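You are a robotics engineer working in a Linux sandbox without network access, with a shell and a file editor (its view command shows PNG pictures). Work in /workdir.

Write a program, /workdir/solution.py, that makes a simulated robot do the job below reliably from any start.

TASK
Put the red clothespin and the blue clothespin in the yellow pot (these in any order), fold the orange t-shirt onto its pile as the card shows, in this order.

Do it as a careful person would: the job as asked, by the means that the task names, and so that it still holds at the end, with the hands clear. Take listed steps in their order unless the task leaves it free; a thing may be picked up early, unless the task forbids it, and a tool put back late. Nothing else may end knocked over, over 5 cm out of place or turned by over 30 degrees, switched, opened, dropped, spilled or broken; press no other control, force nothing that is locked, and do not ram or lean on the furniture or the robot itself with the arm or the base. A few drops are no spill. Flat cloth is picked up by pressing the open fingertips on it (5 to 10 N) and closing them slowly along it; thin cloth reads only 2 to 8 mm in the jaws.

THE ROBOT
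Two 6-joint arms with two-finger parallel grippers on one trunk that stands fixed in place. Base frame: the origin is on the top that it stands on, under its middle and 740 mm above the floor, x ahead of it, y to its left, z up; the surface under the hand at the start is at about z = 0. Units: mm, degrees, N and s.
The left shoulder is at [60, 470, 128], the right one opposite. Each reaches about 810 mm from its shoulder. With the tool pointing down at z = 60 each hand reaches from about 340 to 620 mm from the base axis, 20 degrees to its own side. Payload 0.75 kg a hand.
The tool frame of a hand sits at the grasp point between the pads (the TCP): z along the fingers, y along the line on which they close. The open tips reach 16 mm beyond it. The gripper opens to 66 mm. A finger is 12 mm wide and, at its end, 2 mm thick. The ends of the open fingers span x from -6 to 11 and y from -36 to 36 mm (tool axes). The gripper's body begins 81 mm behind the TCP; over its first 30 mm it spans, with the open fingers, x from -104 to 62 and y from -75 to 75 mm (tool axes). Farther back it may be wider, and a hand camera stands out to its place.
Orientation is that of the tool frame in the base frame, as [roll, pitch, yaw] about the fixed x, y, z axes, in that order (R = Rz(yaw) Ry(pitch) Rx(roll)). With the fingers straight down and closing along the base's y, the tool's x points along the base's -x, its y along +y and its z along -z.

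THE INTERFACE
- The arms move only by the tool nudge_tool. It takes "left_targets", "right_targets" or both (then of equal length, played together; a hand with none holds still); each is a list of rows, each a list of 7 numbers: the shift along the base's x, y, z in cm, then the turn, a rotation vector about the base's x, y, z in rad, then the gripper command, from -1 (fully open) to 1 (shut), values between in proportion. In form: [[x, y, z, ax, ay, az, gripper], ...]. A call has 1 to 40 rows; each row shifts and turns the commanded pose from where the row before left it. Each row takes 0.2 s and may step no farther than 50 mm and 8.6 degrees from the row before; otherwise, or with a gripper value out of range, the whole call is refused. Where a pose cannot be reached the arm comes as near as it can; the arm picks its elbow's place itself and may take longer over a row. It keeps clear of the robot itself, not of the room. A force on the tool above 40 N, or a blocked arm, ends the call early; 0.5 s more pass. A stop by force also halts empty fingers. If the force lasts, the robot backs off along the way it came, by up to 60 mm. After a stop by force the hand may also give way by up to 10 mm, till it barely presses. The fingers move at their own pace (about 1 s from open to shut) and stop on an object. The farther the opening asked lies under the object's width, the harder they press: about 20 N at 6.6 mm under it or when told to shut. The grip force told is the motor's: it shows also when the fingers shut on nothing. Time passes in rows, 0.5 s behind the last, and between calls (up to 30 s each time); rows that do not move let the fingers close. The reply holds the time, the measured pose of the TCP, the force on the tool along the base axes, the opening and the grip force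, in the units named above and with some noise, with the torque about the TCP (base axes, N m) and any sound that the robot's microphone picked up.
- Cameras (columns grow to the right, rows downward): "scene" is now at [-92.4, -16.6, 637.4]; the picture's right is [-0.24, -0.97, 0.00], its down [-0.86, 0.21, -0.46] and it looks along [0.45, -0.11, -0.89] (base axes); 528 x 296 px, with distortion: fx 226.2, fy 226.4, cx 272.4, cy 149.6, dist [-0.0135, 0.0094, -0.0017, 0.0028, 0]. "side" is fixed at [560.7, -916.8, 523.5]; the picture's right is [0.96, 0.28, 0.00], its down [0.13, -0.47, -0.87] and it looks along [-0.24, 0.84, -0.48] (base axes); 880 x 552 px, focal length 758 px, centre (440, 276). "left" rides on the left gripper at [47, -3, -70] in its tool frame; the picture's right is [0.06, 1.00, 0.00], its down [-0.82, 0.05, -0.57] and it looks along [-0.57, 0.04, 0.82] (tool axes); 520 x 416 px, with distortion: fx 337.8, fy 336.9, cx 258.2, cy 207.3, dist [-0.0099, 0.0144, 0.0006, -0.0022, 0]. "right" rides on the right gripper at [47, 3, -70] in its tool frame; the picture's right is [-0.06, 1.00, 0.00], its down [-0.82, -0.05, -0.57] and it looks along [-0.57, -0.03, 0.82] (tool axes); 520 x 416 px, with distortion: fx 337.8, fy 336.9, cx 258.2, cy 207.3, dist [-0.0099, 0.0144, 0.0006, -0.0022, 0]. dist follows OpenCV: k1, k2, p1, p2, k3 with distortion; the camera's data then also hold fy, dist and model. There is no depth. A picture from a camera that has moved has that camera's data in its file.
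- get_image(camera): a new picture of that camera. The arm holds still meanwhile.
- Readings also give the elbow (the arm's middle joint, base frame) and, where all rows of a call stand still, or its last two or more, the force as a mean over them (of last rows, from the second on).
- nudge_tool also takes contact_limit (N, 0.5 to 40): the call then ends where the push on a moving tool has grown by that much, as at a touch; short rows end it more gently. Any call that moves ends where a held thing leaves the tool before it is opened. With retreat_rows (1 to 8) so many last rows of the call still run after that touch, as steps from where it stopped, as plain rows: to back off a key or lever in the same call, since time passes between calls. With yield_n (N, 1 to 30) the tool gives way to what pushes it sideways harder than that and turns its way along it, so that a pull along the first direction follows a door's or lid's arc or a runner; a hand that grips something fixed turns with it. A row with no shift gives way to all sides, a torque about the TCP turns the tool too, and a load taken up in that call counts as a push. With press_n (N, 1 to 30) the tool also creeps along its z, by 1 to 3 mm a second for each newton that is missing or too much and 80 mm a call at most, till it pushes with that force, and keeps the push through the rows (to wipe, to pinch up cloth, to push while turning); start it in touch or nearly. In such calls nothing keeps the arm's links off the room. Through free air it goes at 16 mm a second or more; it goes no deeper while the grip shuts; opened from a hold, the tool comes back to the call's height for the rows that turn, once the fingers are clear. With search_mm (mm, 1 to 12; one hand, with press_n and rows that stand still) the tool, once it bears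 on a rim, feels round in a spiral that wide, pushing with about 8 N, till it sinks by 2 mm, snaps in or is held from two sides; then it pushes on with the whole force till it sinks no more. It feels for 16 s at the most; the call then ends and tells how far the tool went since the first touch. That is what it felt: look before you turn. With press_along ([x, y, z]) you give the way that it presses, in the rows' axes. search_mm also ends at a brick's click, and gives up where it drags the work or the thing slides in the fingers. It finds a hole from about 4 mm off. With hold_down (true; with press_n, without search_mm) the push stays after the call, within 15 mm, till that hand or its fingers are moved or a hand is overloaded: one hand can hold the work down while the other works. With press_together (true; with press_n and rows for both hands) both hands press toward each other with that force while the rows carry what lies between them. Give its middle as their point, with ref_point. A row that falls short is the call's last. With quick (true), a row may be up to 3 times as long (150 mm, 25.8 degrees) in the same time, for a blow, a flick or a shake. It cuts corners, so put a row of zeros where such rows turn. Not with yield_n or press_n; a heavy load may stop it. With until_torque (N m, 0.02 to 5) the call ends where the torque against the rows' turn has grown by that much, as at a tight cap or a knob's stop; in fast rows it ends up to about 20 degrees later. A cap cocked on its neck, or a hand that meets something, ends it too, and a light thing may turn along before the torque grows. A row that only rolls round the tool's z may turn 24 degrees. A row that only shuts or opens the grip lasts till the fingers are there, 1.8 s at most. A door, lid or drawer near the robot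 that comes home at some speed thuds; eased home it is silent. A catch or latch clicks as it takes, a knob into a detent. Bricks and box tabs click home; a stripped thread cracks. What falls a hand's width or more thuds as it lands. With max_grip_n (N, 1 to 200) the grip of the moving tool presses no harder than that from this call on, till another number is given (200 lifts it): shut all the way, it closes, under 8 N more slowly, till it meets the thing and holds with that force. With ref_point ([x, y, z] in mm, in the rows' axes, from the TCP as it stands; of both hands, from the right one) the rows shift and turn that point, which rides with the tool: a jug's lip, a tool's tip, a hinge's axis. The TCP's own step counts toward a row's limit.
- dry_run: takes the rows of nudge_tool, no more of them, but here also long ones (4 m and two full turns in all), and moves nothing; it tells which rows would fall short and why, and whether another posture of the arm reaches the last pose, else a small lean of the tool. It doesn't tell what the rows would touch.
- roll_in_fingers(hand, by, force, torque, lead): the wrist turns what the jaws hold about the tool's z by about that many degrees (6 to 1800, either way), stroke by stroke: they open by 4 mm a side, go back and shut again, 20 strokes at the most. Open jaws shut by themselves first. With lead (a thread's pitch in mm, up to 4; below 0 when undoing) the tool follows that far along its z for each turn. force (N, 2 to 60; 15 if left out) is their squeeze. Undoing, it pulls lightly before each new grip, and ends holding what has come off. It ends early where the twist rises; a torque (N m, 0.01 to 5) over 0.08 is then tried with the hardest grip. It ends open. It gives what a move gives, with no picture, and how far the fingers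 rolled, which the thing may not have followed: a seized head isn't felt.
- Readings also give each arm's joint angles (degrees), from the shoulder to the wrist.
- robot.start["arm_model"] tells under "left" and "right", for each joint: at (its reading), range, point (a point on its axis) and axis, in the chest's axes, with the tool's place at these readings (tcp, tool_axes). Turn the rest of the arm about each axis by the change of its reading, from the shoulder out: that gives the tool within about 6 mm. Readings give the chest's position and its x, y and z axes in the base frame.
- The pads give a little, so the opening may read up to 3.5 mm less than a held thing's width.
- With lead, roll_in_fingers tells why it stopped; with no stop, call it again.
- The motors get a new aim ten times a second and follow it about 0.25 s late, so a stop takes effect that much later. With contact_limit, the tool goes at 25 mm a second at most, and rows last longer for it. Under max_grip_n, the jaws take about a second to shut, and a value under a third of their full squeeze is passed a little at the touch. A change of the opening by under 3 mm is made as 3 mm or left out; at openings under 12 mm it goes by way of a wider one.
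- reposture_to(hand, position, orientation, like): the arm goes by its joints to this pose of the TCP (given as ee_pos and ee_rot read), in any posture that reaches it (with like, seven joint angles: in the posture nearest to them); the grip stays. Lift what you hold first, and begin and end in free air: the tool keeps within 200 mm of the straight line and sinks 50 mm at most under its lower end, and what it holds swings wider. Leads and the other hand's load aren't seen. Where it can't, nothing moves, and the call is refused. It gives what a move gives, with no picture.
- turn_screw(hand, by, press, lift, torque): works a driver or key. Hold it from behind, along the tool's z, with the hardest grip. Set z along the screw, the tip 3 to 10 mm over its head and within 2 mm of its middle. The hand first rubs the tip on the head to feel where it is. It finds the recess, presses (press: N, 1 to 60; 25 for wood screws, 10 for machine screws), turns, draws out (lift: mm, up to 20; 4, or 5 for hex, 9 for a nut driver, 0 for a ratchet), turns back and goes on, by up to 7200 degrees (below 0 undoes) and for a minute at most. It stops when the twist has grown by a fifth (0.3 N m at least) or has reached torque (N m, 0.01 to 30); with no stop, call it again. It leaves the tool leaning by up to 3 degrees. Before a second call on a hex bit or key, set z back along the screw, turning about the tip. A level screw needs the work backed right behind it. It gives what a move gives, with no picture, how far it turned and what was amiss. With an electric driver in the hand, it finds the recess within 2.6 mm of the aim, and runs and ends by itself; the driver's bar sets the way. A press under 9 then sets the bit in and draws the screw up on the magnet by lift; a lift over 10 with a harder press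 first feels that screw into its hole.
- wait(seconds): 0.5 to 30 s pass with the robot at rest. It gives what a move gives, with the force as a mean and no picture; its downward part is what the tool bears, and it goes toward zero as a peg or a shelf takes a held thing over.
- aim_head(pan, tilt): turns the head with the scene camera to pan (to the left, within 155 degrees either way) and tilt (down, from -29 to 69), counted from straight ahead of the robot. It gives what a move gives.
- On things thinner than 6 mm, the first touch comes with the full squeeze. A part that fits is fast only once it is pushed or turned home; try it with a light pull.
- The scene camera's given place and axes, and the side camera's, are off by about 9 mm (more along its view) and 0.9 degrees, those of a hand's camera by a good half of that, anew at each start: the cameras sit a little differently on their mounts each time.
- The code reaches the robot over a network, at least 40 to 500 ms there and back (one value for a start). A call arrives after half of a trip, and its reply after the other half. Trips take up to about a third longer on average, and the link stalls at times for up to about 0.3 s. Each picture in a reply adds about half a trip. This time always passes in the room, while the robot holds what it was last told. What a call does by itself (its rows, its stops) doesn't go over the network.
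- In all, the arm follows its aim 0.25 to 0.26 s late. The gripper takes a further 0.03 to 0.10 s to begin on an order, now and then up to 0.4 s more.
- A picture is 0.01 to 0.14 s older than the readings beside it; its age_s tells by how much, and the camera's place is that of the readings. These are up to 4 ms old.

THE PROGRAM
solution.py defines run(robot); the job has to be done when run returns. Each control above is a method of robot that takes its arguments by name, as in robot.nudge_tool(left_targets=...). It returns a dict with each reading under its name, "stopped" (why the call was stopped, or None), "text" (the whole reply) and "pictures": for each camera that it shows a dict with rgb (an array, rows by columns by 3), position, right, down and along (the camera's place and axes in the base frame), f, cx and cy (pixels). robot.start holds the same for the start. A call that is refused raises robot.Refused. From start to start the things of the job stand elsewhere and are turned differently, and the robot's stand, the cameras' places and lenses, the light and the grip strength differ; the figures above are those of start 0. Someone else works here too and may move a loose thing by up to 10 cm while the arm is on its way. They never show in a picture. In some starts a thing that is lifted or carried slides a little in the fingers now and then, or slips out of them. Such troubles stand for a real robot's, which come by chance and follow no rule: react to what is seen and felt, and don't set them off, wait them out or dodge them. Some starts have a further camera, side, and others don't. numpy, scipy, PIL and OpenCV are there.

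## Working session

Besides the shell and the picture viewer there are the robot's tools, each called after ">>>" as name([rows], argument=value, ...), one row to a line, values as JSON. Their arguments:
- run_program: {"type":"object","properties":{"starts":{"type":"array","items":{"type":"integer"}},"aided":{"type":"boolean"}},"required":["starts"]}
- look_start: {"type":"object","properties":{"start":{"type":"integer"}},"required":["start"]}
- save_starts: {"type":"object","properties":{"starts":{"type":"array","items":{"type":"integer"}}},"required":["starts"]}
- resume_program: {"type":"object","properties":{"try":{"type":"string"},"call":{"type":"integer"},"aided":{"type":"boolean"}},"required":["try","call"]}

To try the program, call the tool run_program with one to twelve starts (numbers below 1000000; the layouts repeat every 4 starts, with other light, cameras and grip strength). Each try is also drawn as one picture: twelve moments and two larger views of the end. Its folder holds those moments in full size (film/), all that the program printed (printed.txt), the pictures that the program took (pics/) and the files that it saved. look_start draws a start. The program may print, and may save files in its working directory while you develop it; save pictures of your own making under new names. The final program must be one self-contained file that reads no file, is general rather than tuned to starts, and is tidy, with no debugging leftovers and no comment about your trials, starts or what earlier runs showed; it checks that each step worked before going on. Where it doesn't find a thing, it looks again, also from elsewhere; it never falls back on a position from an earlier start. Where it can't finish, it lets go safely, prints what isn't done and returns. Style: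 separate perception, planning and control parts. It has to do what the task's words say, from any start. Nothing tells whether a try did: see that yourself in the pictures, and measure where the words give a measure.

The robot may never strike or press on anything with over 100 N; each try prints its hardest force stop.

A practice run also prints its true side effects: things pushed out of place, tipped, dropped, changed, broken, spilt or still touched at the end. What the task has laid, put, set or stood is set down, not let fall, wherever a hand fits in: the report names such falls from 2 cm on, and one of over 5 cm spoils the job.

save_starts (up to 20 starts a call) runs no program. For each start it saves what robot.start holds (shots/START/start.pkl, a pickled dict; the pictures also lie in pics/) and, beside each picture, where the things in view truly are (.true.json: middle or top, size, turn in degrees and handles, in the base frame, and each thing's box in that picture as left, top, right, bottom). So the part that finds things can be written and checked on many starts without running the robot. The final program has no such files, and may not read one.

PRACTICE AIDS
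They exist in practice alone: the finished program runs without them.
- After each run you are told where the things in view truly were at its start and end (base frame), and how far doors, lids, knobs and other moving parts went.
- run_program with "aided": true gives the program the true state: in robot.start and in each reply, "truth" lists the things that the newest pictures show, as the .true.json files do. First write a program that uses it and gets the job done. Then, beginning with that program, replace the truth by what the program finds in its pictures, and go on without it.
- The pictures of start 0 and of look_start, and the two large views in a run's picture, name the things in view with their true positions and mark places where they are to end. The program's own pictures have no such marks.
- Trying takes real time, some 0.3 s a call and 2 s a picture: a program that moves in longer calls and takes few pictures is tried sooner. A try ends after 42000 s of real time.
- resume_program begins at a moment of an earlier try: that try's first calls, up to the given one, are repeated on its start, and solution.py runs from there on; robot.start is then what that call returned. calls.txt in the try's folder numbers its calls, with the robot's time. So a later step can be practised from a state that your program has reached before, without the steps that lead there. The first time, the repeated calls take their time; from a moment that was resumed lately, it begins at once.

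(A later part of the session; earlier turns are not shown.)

View /workdir/tmp/a.png

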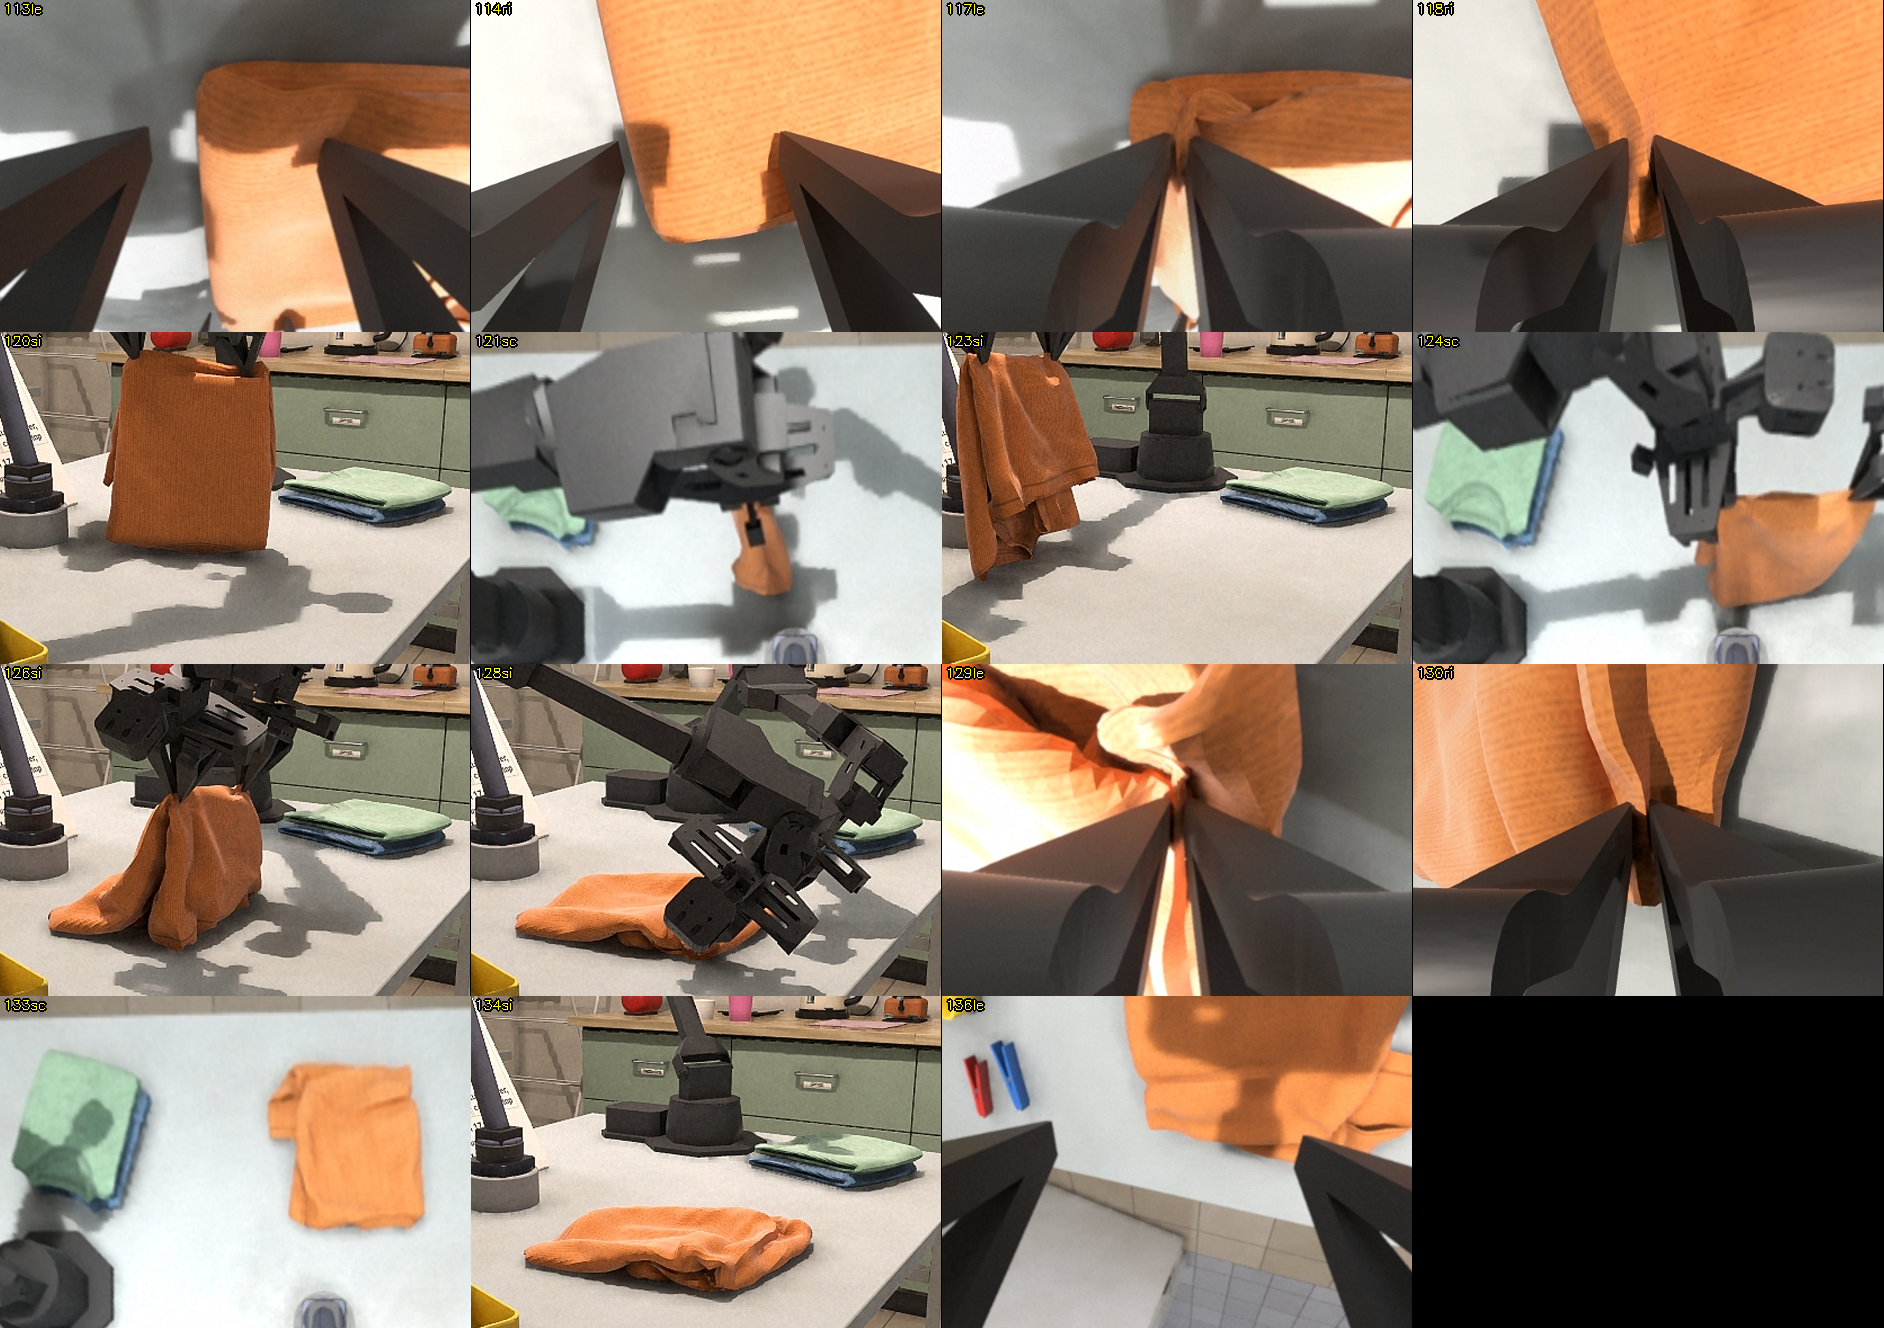

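```bash
cd /workdir
cat src/view.py src/see.py src/dev.py
```

```text
class View:
    """One picture with its camera's geometry."""

    def __init__(self, picture, shift=(0., 0., 0.), twist=np.eye(3)):
        self.rgb = np.asarray(picture['rgb'])
        self.eye = np.asarray(picture['position'], float) + shift
        self.axes = twist @ np.column_stack([picture[name] for name in ('right', 'down', 'along')])
        self.lens = np.array([[picture['f'], 0, picture['cx']],
                              [0, picture.get('fy', picture['f']), picture['cy']], [0, 0, 1.]])
        self.dist = np.asarray(picture.get('dist', np.zeros(5)), float)

    def pixels(self, points):
        local = (np.asarray(points, float) - self.eye) @ self.axes
        x, y = np.moveaxis(np.clip(local[..., :2] / np.maximum(local[..., 2:], 1e-3), -2.5, 2.5), -1, 0)
        k1, k2, p1, p2, k3 = self.dist
        r2 = x * x + y * y
        radial = 1 + r2 * (k1 + r2 * (k2 + r2 * k3))
        bent = np.stack([x * radial + 2 * p1 * x * y + p2 * (r2 + 2 * x * x),
                         y * radial + p1 * (r2 + 2 * y * y) + 2 * p2 * x * y], -1)
        return bent * np.diag(self.lens)[:2] + self.lens[:2, 2]

    def rays(self, pixels):
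        flat = cv2.undistortPoints(np.asarray(pixels, float).reshape(-1, 1, 2), self.lens, self.dist)[:, 0]
        return np.column_stack([flat, np.ones(len(flat))]) @ self.axes.T

    def ground(self, pixels, z):
        """Where the rays of these pixels meet the height z."""
        rays = self.rays(pixels)
        return (self.eye + rays * ((z - self.eye[2]) / np.minimum(rays[:, 2:], -1e-3)))[:, :2]

    def sample(self, image, points):
        where = self.pixels(points).astype(np.float32)
        return cv2.remap(image, where.reshape(-1, where.shape[-2], 2), None, cv2.INTER_LINEAR)


CELL = 2.
CORNER = np.array([-80., -660.])
GRID = CORNER + CELL * np.stack(np.mgrid[:350, :660], -1)
COLOURS = {'orange': (11, 35, .36), 'yellow': (37, 68, .4), 'red': (-20, 10, .36),
           'blue': (195, 245, .32), 'green': (80, 175, .09)}    # hue from, hue to, least saturation

Box = namedtuple('Box', 'middle axis length width')


def disc(radius):
    size = 2 * int(round(radius / CELL)) + 1
    return cv2.getStructuringElement(cv2.MORPH_ELLIPSE, (size, size))


def grown(mask, by):
    change = cv2.dilate if by > 0 else cv2.erode
    return change(mask.astype(np.uint8), disc(abs(by))) > 0


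def patches(mask):
    """The connected parts of a mask, largest first."""
    count, labels, stats, _ = cv2.connectedComponentsWithStats(mask.astype(np.uint8))
    return [labels == 1 + index for index in np.argsort(-stats[1:count, cv2.CC_STAT_AREA])[:6]]


def area(mask):
    return mask.sum() * CELL ** 2


def box_round(points):
    corners = cv2.boxPoints(cv2.minAreaRect(np.asarray(points, np.float32)))
    long, short = sorted((corners[1] - corners[0], corners[2] - corners[1]), key=np.linalg.norm)[::-1]
    return Box(corners.mean(0), unit(long), np.linalg.norm(long) + CELL, np.linalg.norm(short) + CELL)


def table_white(view):
    """The colour of the bare top, by which a picture's cast is taken out."""
    colours = view.sample(view.rgb, np.insert(GRID[70:240:2, 80:-80:2], 2, 0, -1)).reshape(-1, 3).astype(float)
    pale = colours[(np.ptp(colours, axis=1) < .3 * colours.max(1)) & (colours.min(1) > 60)]
    if len(pale) < 50:
        return np.full(3, 200.)
    return np.median(pale[pale.sum(1) >= np.median(pale.sum(1))], 0)


class Plan:
    """A picture redrawn from above, true to scale for things at one height."""

    def __init__(self, view, z, white=None):
        self.view = view
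        white = table_white(view) if white is None else white
        self.rgb = view.sample((view.rgb / white).astype(np.float32), np.insert(GRID, 2, z, -1))
        hue, self.saturation, self.value = cv2.split(cv2.cvtColor(self.rgb, cv2.COLOR_RGB2HSV))
        self.hue = wrap(hue - 120) + 120

    def mask(self, colour):
        first, last, least = COLOURS[colour]
        return (self.hue > first) & (self.hue < last) & (self.saturation > least) & (self.value > .12)


def front_edge(plan):
    """How far ahead the top ends."""
    bare = (plan.saturation < .09) & (plan.value > .6)
    share = bare[:, abs(GRID[0, :, 1]) < 280].mean(1)
    rows = np.flatnonzero(GRID[:, 0, 0] > 380)[:-5]
    return float(GRID[rows[np.argmax([share[row - 5:row].mean() - share[row:row + 5].mean() for row in rows])], 0, 0])


def find_pin(plan, colour, within):
    mask = plan.mask(colour) & within
    for patch in patches(grown(mask, 4)):
        if 350 < area(patch & mask) < 3200:
            points = GRID[patch & mask]
            axis = np.linalg.eigh(np.cov(points.T))[1][:, 1]
            along, across = ((points - points.mean(0)) @ way for way in (axis, turned(axis)))
            if 45 < np.ptp(along) < 110 and np.ptp(across) < 42:
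                middle = points.mean(0) + axis * (along.min() + along.max()) / 2
                return Box(middle, axis, np.ptp(along), np.ptp(across))
    return None


def find_pot(plan, within):
    """The rim's outline; the plan is to be drawn at the rim's height."""
    for patch in patches(grown(grown(plan.mask('yellow') & within, 4), -4)):
        if area(patch) > 4000:
            return box_round(GRID[patch])
    return None


def find_fingertips(view, white, at, turn):
    """The pixel of the shut fingers' point, which stands dark against the top."""
    tip, root = view.pixels([at + TIP * turn[:, 2], at - 20 * turn[:, 2]])
    way = unit(tip - root)
    scale = np.linalg.norm(at - view.eye) / view.lens[0, 0]
    along, across = np.mgrid[-70:60, -60:61] / scale
    pixels = (tip + along[..., None] * way + across[..., None] * turned(way)).astype(np.float32)
    light = cv2.remap((view.rgb / white).max(2).astype(np.float32), pixels, None, cv2.INTER_CUBIC)
    dark = light < .42
    count, labels = cv2.connectedComponents(dark.astype(np.uint8))
    if count < 2 or not dark[:10].any():
        return None
    finger = labels == np.bincount(labels[:10][dark[:10]]).argmax()
    last = np.flatnonzero(finger.any(1))[-1]
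    widths = finger.sum(1)
    if not 25 < last < 125 or widths[last - 8] > 26:
        return None
    columns = np.nonzero(finger[last - 6:last + 1])[1]
    return pixels[last, int(round(columns.mean()))]


def fit_camera(picture, tips, pixels):
    """The shift and turn of the scene camera that put the fingertips where they were seen."""
    def camera(change):
        return change[:3], Rotation.from_rotvec(change[3:] / 1000).as_matrix()

    def misses(change):
        seen = (View(picture, *camera(change)).pixels(tips) - pixels).ravel()
        return np.r_[seen / np.sqrt(1 + np.abs(seen) / 2) / 1.2, change[:3] / 8, change[3:] / 14]

    change = least_squares(misses, np.zeros(6), x_scale=10).x
    return camera(change)

# ---- development logging
import time as _time, pickle as _pickle, os as _os
_T0=_time.time(); _N=[0]; TRUTH={}; LIMIT=[6000]
def log(*a):
    with open('log.txt','a') as f: print(*a,file=f)
_call=Arms.call
def _logged(self,name,**kw):
    if _time.time()-_T0>LIMIT[0]: raise TimeoutError
    r=_call(self,name,**kw); _N[0]+=1
    with open('calls.pkl','ab') as f: _pickle.dump((_N[0],_time.time()-_T0,name,kw,{k:v for k,v in r.items() if k!='pictures'},{h:tuple(p) for h,p in self.aim.items()}),f)
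    for t in r.get('truth') or []: TRUTH[t['name']]=t
    if r.get('stopped') or 'out of reach' in r['text']: log('  !! #%d'%_N[0],r.get('stopped'),[(k[:5],v) for k,v in r.items() if 'reach' in k])
    return r
Arms.call=_logged
def show(a,tag):
    o='%s #%d t=%.1f real=%.0f'%(tag,_N[0],a.reading['time_s'],_time.time()-_T0)
    for h in HANDS: o+=' | %s %s e%s F%s g%.1f'%(h[0],a.at(h).round().astype(int),(a.at(h)-a.aim[h].at).round().astype(int),np.round(a.reading[h+'_ft_force']).astype(int),a.gap(h))
    log(o)
```

```bash
cd /workdir; cat exp/e5.py exp/e14.py; cat rd.py sheet.py mk.sh; ls runs | tr '\n' ' '
```

```text
def park(h): return (np.array([190,420*SIDE[h],300]),orient(-40*SIDE[h]),66)
def up(h,p,g=None,yaw=None,lean=0,toward=None): return (np.array(p,float),upright(h,np.array(p,float),-90*SIDE[h] if yaw is None else yaw,lean,toward),g)
def run(robot):
    a=Arms(robot); a.face(0,60)
    a.move({h:[(a.at(h)*[1,1,0]+[0,0,230],None,None),park(h)] for h in HANDS},speed=350,spin=70); show(a,'park')
    p0=a.picture('scene'); v0=View(p0); white=table_white(v0); tips=[];px=[]
    for spot in ((170,330),(390,330),(400,170),(140,170)):
        ways={}
        for h in HANDS:
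            p=np.array([spot[0],spot[1]*SIDE[h],85.]); t=heading(v0.eye-p)
            ways[h]=[(p+[0,0,70],orient(t+180,22,t),0),(p,None,None)]
        a.move(ways,speed=350,spin=70); show(a,'spot')
        v=View(a.picture('scene')); a.picture('side')
        for h in HANDS:
            q=find_fingertips(v,white,a.at(h),a.turn(h)); log('  tip',h,q)
            if q is not None: tips.append(a.at(h)+TIP*a.turn(h)[:,2]); px.append(q)
        a.move({h:[(a.aim[h].at+[0,0,70],None,None)] for h in HANDS},speed=350)
    cam=fit_camera(p0,np.array(tips),np.array(px)); log('cam',cam[0].round(1),(View(p0,*cam).pixels(tips)-px).round(1).tolist())
    a.move({h:[park(h)] for h in HANDS},speed=350,spin=70)
    h='right'
    for k,colour in enumerate(('blue','red')):
        v=View(a.picture('scene'),*cam); edge=front_edge(Plan(v,0)); on=(GRID[...,0]<edge)&(GRID[...,0]>0)&(abs(GRID[...,1])<590)
        pin=find_pin(Plan(v,10),colour,on); pot=find_pot(Plan(v,34),on); log(colour,edge,pin,TRUTH[colour+' clothespin']['centre'],pot,TRUTH['pot']['centre'])
        b=bearing(h,pin.middle); yaw=b+wrap(heading(pin.axis)-b,180); fwd=compass(yaw)
        p=point(pin.middle-fwd*22,62)
        a.move({h:[(p+[0,0,70],orient(yaw),46),(p,None,None)]},speed=300,spin=60); show(a,'hover')
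        hv=View(a.picture(h)); near=find_pin(Plan(hv,13),colour,on); log('  hand',near,TRUTH[colour+' clothespin']['centre'])
        near=near or pin
        yaw=b+wrap(heading(near.axis)-b,180); e=a.at(h)-a.aim[h].at; g=point(near.middle,21)
        a.move({h:[(g+[0,0,25]-e,orient(yaw),46)]}); a.settle({h:g+[0,0,25]},2,1); a.move({h:[(a.aim[h].at-[0,0,25],None,None)]},speed=100); a.settle({h:g},3,1); show(a,'down'); a.picture(h)
        a.move({h:[(None,None,0)]},max_grip_n=14); show(a,'grip'); z=a.at(h)[2]
        pyaw=yaw+wrap(heading(pot.axis)-yaw,90); q=point(pot.middle+turned(compass(pyaw))*(15,-15)[k],90)
        a.move({h:[(a.aim[h].at+[0,0,75],None,None),(q,orient(pyaw),None)]}); a.settle({h:q},2,1); show(a,'over'); a.picture(h); a.picture('scene')
        q=point(q,z+7); a.move({h:[(a.aim[h].at*[1,1,0]+[0,0,z+14],None,None)]},speed=120); a.settle({h:q},2,2); show(a,'in'); a.picture(h)
        a.move({h:[(None,None,a.gap(h)+9),(a.aim[h].at+[0,0,80],None,None),park(h)]},max_grip_n=200); show(a,'out')
    a.picture('scene'); a.picture('side')
    h='left'; c=np.array(TRUTH['folded green t-shirt']['centre'])
    a.move({h:[up(h,c+[-110,0,230],66,0)]}); a.picture(h)
    a.move({h:[up(h,c+[0,-40,150],66,180-20)]},spin=70); a.picture(h)
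    a.move({h:[park(h)]},spin=70)
def piles(a):
    a.picture('scene'); o=[(TRUTH[n]['centre'],TRUTH[n]['yaw'],TRUTH[n]['tilt']) for n in ('folded green t-shirt','folded blue t-shirt')]; log('   pile',o); return np.array(o[1][0][:2]),o[1][1]-90
def shove(a,middle,yaw,goal,lean,z=9):
    h='left'; d=unit(goal-middle); n=compass(yaw+90); n=n*np.sign(n@d); back=d*95/(d@n); y=yaw-90
    s=middle-back-n*30
    must(a.move({h:[stance(h,point(s,zz),y,n*lean,66) for zz in (130,z+15)]},spin=60)); a.settle({h:point(s,z)}); show(a,'behind')
    e=a.aim[h].at-a.at(h); e[:2]=0
    a.move({h:[stance(h,point(q,z)+e,y,n*lean) for q in (middle-back+n*3,(middle+goal)/2-back)]},speed=100); show(a,'half'); look(a,'side',h)
    a.move({h:[stance(h,point(goal-back,z)+e,y,n*lean)]},speed=100); show(a,'pushed'); look(a,'side',h)
    a.move({h:[stance(h,point(goal-back-n*25,z+8),y,n*lean),stance(h,point(goal-back-n*40,170),y,n*lean)]})
def go(robot):
    a=Arms(robot); a.face(0,60)
    must(a.move({h:[Pose(point(a.at(h)[:2]-outward(h,a.at(h))*60,max(200,a.at(h)[2]))),park(h)] for h in HANDS},spin=60))
    must(a.move({'left':[stance('left',[150,200,300],-70)]},spin=60))
    home,yaw=piles(a)
    goal=np.array([290.,max(200,max(c[1] for c in TRUTH['orange t-shirt']['corners'])+150)])
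    shove(a,home,yaw,goal,20)
    must(a.move({'left':[park('left')]},spin=60))
    m,y=piles(a)
    shove(a,m,y,home,25)
    must(a.move({'left':[stance('left',[150,200,300],-70)]},spin=60))
    piles(a)
import pickle,json,glob,os,cv2,numpy as np
def calls(d):
    out=[]
    with open(d+'/calls.pkl','rb') as f:
        while True:
            try: out.append(pickle.load(f))
            except EOFError: return out
def pic(f):
    p=json.load(open(f[:-4]+'.json')); p={k:(np.array(v) if isinstance(v,list) else v) for k,v in p.items()}; p['rgb']=cv2.imread(f)[...,::-1].copy(); return p
def tile(ims,cols,out,labels=None):
    ims=[np.ascontiguousarray(np.clip(i,0,255).astype(np.uint8)) for i in ims]; H=max(i.shape[0] for i in ims); W=max(i.shape[1] for i in ims)
    big=np.zeros((H*-(-len(ims)//cols),W*cols,3),np.uint8)
    for k,i in enumerate(ims):
        if i.ndim==2: i=np.dstack([i]*3)
        if labels: cv2.putText(i,str(labels[k]),(3,13),0,.45,(0,0,0),3); cv2.putText(i,str(labels[k]),(3,13),0,.45,(255,255,0),1)
        big[k//cols*H:k//cols*H+i.shape[0],k%cols*W:k%cols*W+i.shape[1]]=i
    cv2.imwrite(out,big[...,::-1])
# sheet.py run [first last]: side crops + rectified scene + hand pictures of a try
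import sys; sys.path.insert(0,'.')
from rd import *
exec(open('src/control_old.py').read()+open('src/view.py').read())
d='runs/'+sys.argv[1]; kinds=sys.argv[2].split(','); lo,hi=(int(x) for x in sys.argv[3:5]) if len(sys.argv)>4 else (0,9999); cols=int(sys.argv[5]) if len(sys.argv)>5 else 4
G=np.insert(np.stack(np.mgrid[530:0:-1.6,540:-260:-1.7],-1).astype(float),2,8,-1); ims=[];lab=[]
for f in sorted(glob.glob(d+'/pics/*.png')):
    n,k=os.path.basename(f)[:-4].split('_')
    if k not in kinds or not lo<=int(n)<=hi: continue
    v=View(pic(f))
    if k=='scene': im=v.sample(v.rgb,G)
    elif k=='side':
        c=v.pixels([250,110,60]); s=470/(760*v.lens[0,0]/np.linalg.norm(v.eye-[250,110,60])/1.25); im=cv2.warpAffine(v.rgb,np.array([[s,0,235-s*c[0]],[0,s,166-s*c[1]]]),(470,332),flags=cv2.INTER_CUBIC)
    else: im=v.rgb[:332,25:495]
    ims.append(im); lab.append(n+k[:2])
tile(ims,cols,'tmp/a.png',lab)
#!/bin/bash
cat "$@" > /workdir/solution.py; python3 -m py_compile /workdir/solution.py; date
002_start1 003_start0 004_start0 004_start1 004_start2 004_start3 005_start0 005_start1 005_start10 005_start11 005_start2 005_start3 005_start4 005_start5 005_start6 005_start7 005_start8 005_start9 006_start0 006_start1 006_start10 006_start11 006_start2 006_start3 006_start4 006_start5 006_start6 006_start7 006_start8 006_start9 007_start0 007_start1 007_start2 007_start3 007_start4 007_start5 007_start6 007_start7 008_start9 009_start9 010_start5 011_start9 012_start9 013_start9 014_start9 015_start9 016_start9 017_start0 017_start1 017_start2 017_start3 018_start9 
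```

```bash
cd /workdir; cat exp/e4.py; cat exp/e7.py; cat exp/h9.py; cat exp/e9.py; cat exp/e12.py; ls exp runs/006_start9
```

```text
SH=np.array([(140,0),(-140,0),(229,343),(-229,343),(0,446)],float)
def look(a,*cams):
    for c in cams: a.picture(c)
    t=TRUTH['orange t-shirt']; K=np.array(t['own_corners']+[t['neck']],float); log('   truth',K.astype(int).tolist(),t['lies_open'],t['top_z']); return K
def level(h,lean=85):
    t=-90*SIDE[h]; return orient(t,lean,t)
def park(h): return (np.array([200,400*SIDE[h],300]),orient(-40*SIDE[h]),66)
def up(h,p,g=None,yaw=None,lean=0,toward=None): return (np.array(p,float),upright(h,np.array(p,float),-90*SIDE[h] if yaw is None else yaw,lean,toward),g)
def air(a,h,idx,rise):
    P=look(a,'scene')[idx]; R=level(h); s=SIDE[h]
    a.move({h:[((P[0],s*max(s*P[1]+130,170),P[2]+rise),R,66)]},spin=60); show(a,'pre')
    K=look(a,h,'scene'); P=K[idx]; e=a.at(h)-a.aim[h].at; c=np.array(TRUTH['orange t-shirt']['centre'],float)
    a.move({h:[(P+unit(c-P)*rise+R[:,2]*12-e*[1,0,1],R,66),(None,None,0)]}); show(a,'air')
    return a.gap(h)>.5
def hang(a,h):
    o=OTHER[h]; s=SIDE[o]
    a.move({o:[(None,None,66),(a.aim[o].at+[0,s*150,0],None,None),((280,s*200,330),level(o,70),None)],h:[(None,)*3,(None,)*3,((300,s*-60,590),level(h,90),None),(None,)*3,(None,)*3]}); show(a,'hang')
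def lay(a,y,x0,x1,L):
    a.move({h:[up(h,(330,y[h],L+10)),up(h,(x0,y[h],L))] for h in HANDS},speed=200,spin=60); show(a,'spread')
    a.face(0,42); look(a,'scene','side')
    a.move({h:[up(h,(x0+(x1-x0)*s,y[h],34+(L-34)*(1-s)**1.4)) for s in np.arange(1,7)/6] for h in HANDS},speed=200); show(a,'laid')
    a.face(0,58)
def free(a,hands=HANDS):
    a.move({h:[(None,None,30),(a.aim[h].at-a.aim[h].turn[:,2]*70,None,None),park(h)] for h in hands},spin=60); show(a,'free')
    return look(a,'scene','side')
def survey(a):
    for h in HANDS:
        a.move({h:[up(h,(230,SIDE[h]*190,330),66)]},speed=400); a.picture(h)
        a.move({h:[park(h)]},speed=400)
STYLES=((26,36,0),(10,50,0),(13,40,90))     # inset, opening, closing axis from the edge's normal
def pinch(a,spots,k,f=7):
    for attempt in range(3):
        inset,g0,ang=STYLES[(k+attempt)%3]; ways={}
        for h,(p,n) in spots.items():
            q=np.asarray(p)[:2]+unit(n[:2])*inset; b=bearing(h,q); yaw=b+wrap(heading(n)+90+ang-b,180)
            ways[h]=[up(h,point(q,z),g0,yaw) for z in (130,80,34)]
        a.move(ways,spin=60); show(a,'over %s'%((inset,g0,ang),))
        a.move({h:[(None,None,g0)]*5 for h in spots},press_n=f); show(a,'pressed')
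        for h in spots: a.picture(h)
        a.move({h:[(None,None,g0*(1-j/4)) for j in range(1,5)] for h in spots},press_n=f); show(a,'pinched')
        for h in spots: a.picture(h)
        spots={h:s for h,s in spots.items() if a.gap(h)<.5}
        if not spots: return True
    return False
def pose(K):
    best=None
    for m in (1,-1):
        A=SH*[m,1]; A0=A-A.mean(0); B=K[:,:2]-K[:,:2].mean(0); t=math.atan2((A0[:,0]*B[:,1]-A0[:,1]*B[:,0]).sum(),(A0*B).sum())
        R=about(UP,math.degrees(t))[:2,:2]@np.diag([m,1]); o=K[:,:2].mean(0)-R@SH.mean(0); e=np.linalg.norm(SH@R.T+o-K[:,:2],axis=1)
        if best is None or e.sum()<best[2].sum(): best=R,o,e
    log('   fit',best[2].round(),np.linalg.det(best[0]).round(),round(heading(best[0][:,1]))); return best
def side_spots(K,R,o,s,upper):
    j=0 if s>0 else 1; n=-R[:,0]*s; hem=K[j,:2]+R[:,1]*22
    top=(K[j+2,:2]+R@[(upper[0]-229)*s,upper[1]-343],unit(R@[-s,-.6]))
    return dict(zip(HANDS,sorted([(hem,n),top],key=lambda v:-v[0][1])))
def arc(a,hands,origin,out,lean,top=.8,z1=30):
    ways={}; axis=np.cross(point(out,0),UP)
    for h in hands:
        p=a.at(h); r=(p[:2]-origin)@out+6; ways[h]=[]
        for t in np.radians(np.arange(30,181,30)):
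            q=point(p[:2]+out*r*(math.cos(t)-1),z1+r*top*math.sin(t)); T=about(axis,lean*t/math.pi)@a.aim[h].turn
            if slack(h,q,T)<3: T=upright(h,q,heading(a.aim[h].turn[:,1])-90)
            ways[h].append((q,T,None))
    a.move(ways,speed=160); show(a,'folded'); look(a,'scene','side',*hands)
    a.move({h:[(None,None,16),(a.aim[h].at-a.aim[h].turn[:,2]*25-point(out,0)*15,None,None),(a.aim[h].at+[0,0,110]-point(out,0)*25,None,None),park(h)] for h in hands},spin=60)
    return look(a,'scene','side')
def run(robot):
    try: go(robot)
    except TimeoutError: log('timeout')
    except robot.Refused as e: log('refused',e)
def go(robot):
    a=Arms(robot); k=int(abs(robot.start['left_ee_pos'][0])*10+abs(robot.start['right_ee_pos'][2])*10); log('variant',k%3,k//3%2)
    a.face(0,38); look(a,'scene'); t=TRUTH['orange t-shirt']
    c=np.array(t['centre'][:2])+[0,10]
    a.move({'left':[up('left',point(c,170),66,-70),up('left',point(c,max(t['top_z']-60,26)),66,-70),(None,None,0)],'right':[((260,-300,330),level('right',50),66)]}); show(a,'grip')
    a.move({'left':[((300,60,330),level('left',60),0),((310,20,560),level('left'),0)]}); show(a,'lift')
    h='left'; miss=0
    for it in range(7):
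        K=look(a,'scene')[:4]; d=np.linalg.norm(K-a.at(h),axis=1); o=OTHER[h]; held=int(d.argmin())
        j=3-held if d[held]<60 else int(np.argmin(K[:,2]))
        if K[j,2]<125:
            a.move({h:[(a.aim[h].at+[0,0,min(125-K[j,2],620-a.aim[h].at[2])],None,None),(None,)*3]})
        if air(a,o,j,(18,32,8)[miss%3]):
            if d[held]<60: break
            hang(a,o); h=o; miss=0
        else:
            miss+=1; a.move({o:[(a.aim[o].at+[0,SIDE[o]*130,0],None,66)]})
    else: return
    W=float(np.clip(np.linalg.norm(a.at('left')-a.at('right')),440,490)); hh=h if held<2 else o; hem=min(held,j); sh=OTHER[hh]
    log('W',W,'hem hand',hh,hem)
    lay(a,{h:SIDE[h]*W/2 for h in HANDS},440,100,340)
    K=free(a,[sh]); tip=K[hem+2]; n=unit((np.array(TRUTH['orange t-shirt']['centre'])-tip)[:2])
    if not pinch(a,{sh:(tip[:2],n)},k): return
    a.move({sh:[up(sh,a.at(sh)+[0,SIDE[sh]*20,50]),up(sh,(350,SIDE[sh]*40,200))],hh:[(None,)*3,up(hh,(230,SIDE[hh]*245,200))]}); show(a,'raised')
    lay(a,{hh:SIDE[hh]*215,sh:SIDE[sh]*125},470,75,400); K=free(a); survey(a)
    for again in range(1):
        R,o,e=pose(K)
        if e.max()<45: break
        s=1 if R[0,0]>0 else -1
        if abs(R[0,0])<.6 or e.max()>130: return
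        if max(K[[0,2] if s>0 else [1,3],2])>40 or min(K[[0,2] if s>0 else [1,3],2])<-5: s=-s
        if not pinch(a,side_spots(K,R,o,s,(180,389)),k+1+again): return
        d=np.linalg.norm(a.at('left')-a.at('right'))+8; mid=-20*np.sign(R[1,1])
        a.move({h:[up(h,(330 if s*R[0,0]>0 else 150,a.at(h)[1],200))] for h in HANDS}); show(a,'up')
        lay(a,{h:mid+SIDE[h]*d/2 for h in HANDS},470,85,400); K=free(a); survey(a)
    R,o,e=pose(K)
    if e.max()>70 or abs(R[0,0])<.8: return
    for s in (1,-1):
        if not pinch(a,side_spots(K,R,o,s,(200,370)),k+(s>0)): return
        arc(a,HANDS,o+R[:,0]*s*90,R[:,0]*s,(45,15)[k//3%2])
    survey(a)
    h='left' if o[1]>0 else 'right'
    if not pinch(a,{h:(o,R[:,1])},k): return
    K=arc(a,[h],o+R[:,1]*228,-R[:,1],0,.6,38); survey(a)
    h=OTHER[h]; n=-R[:,1]; edge=o+R[:,1]*448; b=bearing(h,edge); yaw=b+wrap(heading(n)+90-b,180)
    if k%2:
        T=orient(yaw,12,heading(n)); q=edge+n*14
        a.move({h:[(point(q,z),T,56) for z in (130,40)]}); a.move({h:[(None,None,56)]*5},press_n=7); show(a,'pressed'); look(a,h,'side')
        a.move({h:[(None,None,g) for g in (42,28,14,0)]},press_n=7)
    else:
        T=orient(yaw,40,heading(n)); q=edge-n*12
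        a.move({h:[(point(q,z),T,44) for z in (130,42)]}); a.move({h:[(None,None,44)]*5},press_n=4,press_along=[0,0,-1]); show(a,'pressed'); look(a,h,'side')
        a.move({h:[(a.aim[h].at+point(n*48,0),None,44)]},speed=50,press_n=4,press_along=[0,0,-1]); show(a,'slid'); look(a,h,'side')
        a.move({h:[(None,None,0)]})
    show(a,'packet'); look(a,h,'side'); p=a.at(h); T=orient(yaw)
    a.move({h:[(p+point(n*70,130),T,None),(p+point(n*120,250),T,None)]},speed=160); show(a,'packet up'); look(a,'scene','side',h)
    a.move({h:[(p+point(n*x,z),T,None) for x,z in ((60,225),(50,195),(110,140),(190,80),(270,22))]},speed=130); show(a,'packet down'); look(a,'scene','side')
    free(a,[h]); survey(a)

SH=np.array([(140,0),(-140,0),(-229,343),(229,343),(0,446)],float)
def look(a,*cams):
    for c in cams: a.picture(c)
    t=TRUTH['orange t-shirt']; K=np.array(t['own_corners']+[t['neck']],float); log('   truth',K.astype(int).tolist(),t['lies_open'],t['top_z']); return K
def level(h,lean=85):
    t=-90*SIDE[h]; return orient(t,lean,t)
def park(h): return (np.array([200,400*SIDE[h],300]),orient(-40*SIDE[h]),66)
def up(h,p,g=None,yaw=None,lean=0,toward=None): return (np.array(p,float),upright(h,np.array(p,float),-90*SIDE[h] if yaw is None else yaw,lean,toward),g)
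def free(a,hands=HANDS):
    a.move({h:[(None,None,30),(a.aim[h].at-a.aim[h].turn[:,2]*70,None,None),park(h)] for h in hands},spin=60); show(a,'free')
    return look(a,'scene','side')
def survey(a):
    for h in HANDS:
        a.move({h:[up(h,(230,SIDE[h]*190,330),66)]},speed=400); a.picture(h)
        a.move({h:[park(h)]},speed=400)
STYLES=((26,36,0),(10,50,0),(13,40,90))     # inset, opening, closing axis from the edge's normal
def pinch(a,spots,k,f=7):
    for attempt in range(3):
        inset,g0,ang=STYLES[(k+attempt)%3]; ways={}
        for h,(p,n) in spots.items():
            q=np.asarray(p)[:2]+unit(n[:2])*inset; b=bearing(h,q); yaw=b+wrap(heading(n)+90+ang-b,180)
            ways[h]=[up(h,point(q,z),g0,yaw) for z in (130,80,34)]
        a.move(ways,spin=60); show(a,'over %s'%((inset,g0,ang),))
        a.move({h:[(None,None,g0)]*5 for h in spots},press_n=f,press_along=[0,0,-1]); show(a,'pressed')
        for h in spots: a.picture(h)
        a.move({h:[(None,None,g0*(1-j/4)) for j in range(1,5)] for h in spots},press_n=f,press_along=[0,0,-1]); show(a,'pinched')
        for h in spots: a.picture(h)
        spots={h:s for h,s in spots.items() if a.gap(h)<.5}
        if not spots: return True
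    return False
def pose(K):
    best=None
    for m in (1,-1):
        A=SH*[m,1]; A0=A-A.mean(0); B=K[:,:2]-K[:,:2].mean(0); t=math.atan2((A0[:,0]*B[:,1]-A0[:,1]*B[:,0]).sum(),(A0*B).sum())
        R=about(UP,math.degrees(t))[:2,:2]@np.diag([m,1]); o=K[:,:2].mean(0)-R@SH.mean(0); e=np.linalg.norm(SH@R.T+o-K[:,:2],axis=1)
        if best is None or e.sum()<best[2].sum(): best=R,o,e
    log('   fit',best[2].round(),np.linalg.det(best[0]).round(),round(heading(best[0][:,1]))); return best
def side_spots(K,R,o,s,upper):
    j=0 if s>0 else 1; n=-R[:,0]*s; hem=K[j,:2]+R[:,1]*22
    top=(K[3-j,:2]+R@[(upper[0]-229)*s,upper[1]-343],unit(R@[-s,-.6]))
    return dict(zip(HANDS,sorted([(hem,n),top],key=lambda v:-v[0][1])))
def arc(a,hands,origin,out,lean,top=.8,z1=30):
    ways={}; axis=np.cross(point(out,0),UP)
    for h in hands:
        p=a.at(h); r=(p[:2]-origin)@out+6; ways[h]=[]
        for t in np.radians(np.arange(30,181,30)):
            q=point(p[:2]+out*r*(math.cos(t)-1),z1+r*top*math.sin(t)); T=about(axis,lean*t/math.pi)@a.aim[h].turn
            if slack(h,q,T)<3: T=upright(h,q,heading(a.aim[h].turn[:,1])-90)
            ways[h].append((q,T,None))
    a.move(ways,speed=160); show(a,'folded'); look(a,'scene','side',*hands)
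    a.move({h:[(None,None,16),(a.aim[h].at-a.aim[h].turn[:,2]*25-point(out,0)*15,None,None),(a.aim[h].at+[0,0,110]-point(out,0)*25,None,None),park(h)] for h in hands},spin=60)
    return look(a,'scene','side')

def run(robot):
    try: go(robot)
    except TimeoutError: log('timeout')
    except robot.Refused as e: log('refused',e)
def go(robot):
    a=Arms(robot)
    for h in HANDS: a.aim[h]=Pose(np.array([440,220*SIDE[h],340.]),a.turn(h),0)
    L=[(565,175,450),(570,175,290),(420,175,160),(250,175,80),(60,175,32)]; R=[(565,-200,390),(570,-200,230),(460,-200,115),(310,-200,60),(120,-200,30)]
    a.move({'left':[up('left',p) for p in L[:2]]+[(None,)*3],'right':[up('right',p) for p in R[:2]]},speed=200); show(a,'low'); look(a,'scene','side')
    a.move({'left':[up('left',p) for p in L[2:]],'right':[up('right',p) for p in R[2:]]},speed=180); show(a,'laid'); a.face(0,60); look(a,'scene','side')
    free(a); survey(a)

def look(a,*cams):
    p=[a.picture(c) for c in cams]
    t=TRUTH['orange t-shirt']; log('   truth',np.array(t['own_corners']+[t['neck']]).astype(int).tolist(),'box',np.array(t['corners'])[:,:2].astype(int).tolist(),t['lies_open'],t['top_z'],{k:v for k,v in t.items() if k not in('name','centre','corners','top_z','own_corners','lies_open','neck')}); return p
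def park(h): return (np.array([200,400*SIDE[h],300]),orient(-40*SIDE[h]),66)
def run(robot):
    try: go(robot)
    except TimeoutError: log('timeout')
    except robot.Refused as e: log('refused',e)
O=np.array([242.,-187]); VV=unit([-.155,.988]); UU=-turned(VV)
def P(u,v): return O+UU*u+VV*v
def leaned(yaw,lean):
    return orient(yaw,np.linalg.norm(lean),heading(lean))
def tool(h,p,close,lean=(0,0),yaw=None):
    b=bearing(h,p); yaw=b+wrap(heading(close)+90-b,180) if yaw is None else yaw
    f=compass(yaw); way=f*np.sign(f@compass(b)) if abs(f@compass(b))>.64 else compass(b)
    Ts=[leaned(yaw,np.asarray(lean)+way*t) for t in np.arange(0,80,2.)]
    return next((T for T in Ts if slack(h,p,T)>5),max(Ts,key=lambda T:slack(h,p,T)))
def pinch(a,spots,f=7,z0=34,yaw={}):
    a.move({h:[(point(p,z),tool(h,point(p,max(z,20)),c,l,yaw.get(h)),g) for z in (130,z0+30,z0)] for h,(p,c,g,l) in spots.items()},spin=60)
    a.settle({h:point(s[0],z0) for h,s in spots.items()},3,1); show(a,'over')
    a.move({h:[(None,None,s[2])]*5 for h,s in spots.items()},press_n=f,press_along=[0,0,-1]); show(a,'pressed')
    for h in spots: a.picture(h)
    a.move({h:[(None,None,0)] for h,s in spots.items()},press_n=f,press_along=[0,0,-1]); show(a,'pinched')
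    for h in spots: a.picture(h)
def arc(a,ends,closes,lean,top=.8,z1=32,own={},yaw={},brush=18):
    ways={}
    for h,e in ends.items():
        p=a.at(h)[:2]; d=e-p; r=np.linalg.norm(d)/2; ways[h]=[]
        for t in np.radians(np.arange(30,181,30)):
            q=point(p+d*(1-math.cos(t))/2,26+(z1-26)*t/math.pi+r*top*math.sin(t)); ways[h].append((q,tool(h,q,closes[h],-unit(d)*lean*t/math.pi+own.get(h,0),yaw.get(h)),None))
    a.move({h:w[:3] for h,w in ways.items()},speed=140); look(a,'side')
    a.move({h:w[3:] for h,w in ways.items()},speed=140); show(a,'folded'); look(a,'side',*ends)
    n=point(unit(d),0)
    a.move({h:[(None,None,16),(a.aim[h].at+[0,0,14]+n*brush,None,None),(a.aim[h].at+[0,0,30]+n*brush-a.aim[h].turn[:,2]*90,None,None),park(h)] for h in ends},spin=60)
    return look(a,'scene','side')[0]
def outline(pic,z=8):
    m=patches(grown(grown(Plan(View(pic),z).mask('orange')&(GRID[...,0]>20),4),-4))[0]
    Q=GRID[m]; b=box_round(Q); log('   box',b.middle.round(),round(heading(b.axis)),round(b.length),round(b.width))
    U,V=(Q-O)@UU,(Q-O)@VV; log('   rows',[(v,round(U[abs(V-v)<3].min()),round(U[abs(V-v)<3].max())) for v in range(20,440,45) if (abs(V-v)<3).any()], 'v',V.min().round(),V.max().round())
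    return U,V

PILE=np.array([318.,414]); AX=compass(-17)
def transfer(a,edge,inward,yaw,face,travel,hang,bite=38,gap=56,lean1=0,scoop=8,half=114):
    h='left'; p=edge+inward*(bite-gap/2)
    pinch(a,{h:(p,inward,gap,inward*scoop)},z0=48,yaw={h:yaw})
    def pose(q,z,y,l=(0,0)): return (point(q,z),tool(h,point(q,z),None,l,y),None)
    p=a.at(h)[:2]; top=hang+16+42+35
    a.move({h:[pose(p+inward*hang*(1-math.cos(t))*.8,26+(top-26)*math.sin(t),yaw) for t in np.radians([25,55,90])]},speed=170); show(a,'up'); look(a,'side','scene')
    turn=wrap(heading(-travel)-heading(face)); y1=yaw+turn; log('turn',turn)
    e=PILE-travel*half; s0=e-travel*35; q=a.aim[h].at[:2]; zt=hang+16+42-6
    a.move({h:[pose((q+s0)/2+[40,0],top,yaw+turn/2),pose(s0,top,y1),pose(s0,zt,y1)]},speed=200,spin=60); show(a,'there'); look(a,'side','scene')
    L=2*half-22
    way=[pose(e+travel*L*math.sin(t),78+(zt-78)*math.cos(t),y1,-travel*lean1*math.sin(t)**2) for t in np.radians([0,15,30,45,60,75,90])]
    a.move({h:way[:4]},speed=130); look(a,'side')
    a.move({h:way[4:]},speed=130); show(a,'laid'); look(a,'side',h)
    n=point(travel,0); at=a.aim[h].at
    a.move({h:[(None,None,30),(at+[0,0,10]+n*25,None,None),pose(at[:2]+travel*25,200,y1),(np.array([150,120,320.]),orient(-70),66)]},spin=60)
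    look(a,'scene','side')
    a.move({h:[(point(PILE+[60,0],300),orient(0),66)]},speed=300,spin=60); look(a,h)
def go(robot):
    a=Arms(robot); no=np.zeros(2)
    a.aim={h:Pose(*park(h)) for h in HANDS}; 
    pinch(a,{'left':(P(226,304),UU,44,no),'right':(P(142,18),UU,44,no)})
    U,V=outline(arc(a,{'left':P(-5,304),'right':P(38,18)},{h:UU for h in HANDS},30,top=.7))
    e=abs(V-22)<8; lo,hi=U[e].min(),U[e].max(); v0=np.percentile(V,1)
    own={'left':-UU*8,'right':UU*8}
    pinch(a,{'left':(P(hi-12,v0+16),UU,50,own['left']),'right':(P(lo+12,v0+16),UU,50,own['right'])},z0=38)
    U,V=outline(arc(a,{'left':P(hi-14,385),'right':P(lo+14,385)},{h:UU for h in HANDS},0,.65,42,own),15)
    a.move({'left':[(None,)*3]})
def go(robot):
    a=Arms(robot); no=np.zeros(2)
    a.aim={h:Pose(*park(h)) for h in HANDS}
    lo,hi=-82,84
    own={'left':-UU*8,'right':UU*8}
    pinch(a,{'left':(P(hi-12,0),UU,50,own['left']),'right':(P(lo+12,12),UU,50,own['right'])},z0=38)
    U,V=outline(arc(a,{'left':P(hi-6,292),'right':P(lo+8,292)},{h:UU for h in HANDS},0,.75,50,own),15)
    a.move({'left':[(None,)*3]})
    e=abs(V-V.min()-25)<8; u=(U[e].min()+U[e].max())/2; v0=V[abs(U-u)<20].min()+6
    transfer(a,P(u,v0),VV,9,-VV,AX,413-v0-5,lean1=30)
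    a.move({'left':[(None,)*3]})
exp:
e1.py
e10.py
e11.py
e12.py
e13.py
e14.py
e15.py
e2.py
e3.py
e4.py
e5.py
e6.py
e7.py
e8.py
e9.py
h10.py
h8.py
h9.py

runs/006_start9:
calls.pkl
calls.txt
film
film.png
log.txt
pics
printed.txt
solution.py
```

```bash
cd /workdir; cat tmp/l1.py loc.py; wc sim/*.py; nproc; free -g
```

```text
import sys; sys.path.insert(0,'/workdir')
import loc
r=loc.play(1,aided=True,state=(209,22.5,98.9,False),cloth=dict(c=11),noise=0); r.movie('/workdir/tmp/a.png',at=(230,0,50),f=520)
import sys,os,time,importlib.util
os.environ['OMP_NUM_THREADS']=os.environ['OPENBLAS_NUM_THREADS']='1'
sys.path.insert(0,'/workdir/sim')
import robot as RB, cloth as C, numpy as np, cv2
def load(path='/workdir/solution.py'):
    sp=importlib.util.spec_from_file_location('sol',path); m=importlib.util.module_from_spec(sp); sp.loader.exec_module(m); return m
def play(seed,path='/workdir/solution.py',fn='run',**kw):
    out=f'/workdir/loc/{seed}'; r=RB.Robot(seed,out=out,**kw); os.chdir(out); t=time.time(); m=load(path)
    try: getattr(m,fn)(r)
    finally: os.chdir('/workdir')
    print(seed,'sim %.0f real %.0f'%(r.t,time.time()-t),r.warn[:8]); return r
if __name__=='__main__':
    for s in sys.argv[1:]: play(int(s),aided=True).movie(f'/workdir/tmp/m{s}.png')
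  208   694 10798 sim/cloth.py
  183  1495 12202 sim/jit.py
   39   154  2322 sim/mesh.py
   58   176  3650 sim/render.py
  197   845 13778 sim/robot.py
  685  3364 42750 total
2
               total        used        free      shared  buff/cache   available
Mem:               3           0           3           0           0           3
Swap:              0           0           0
```

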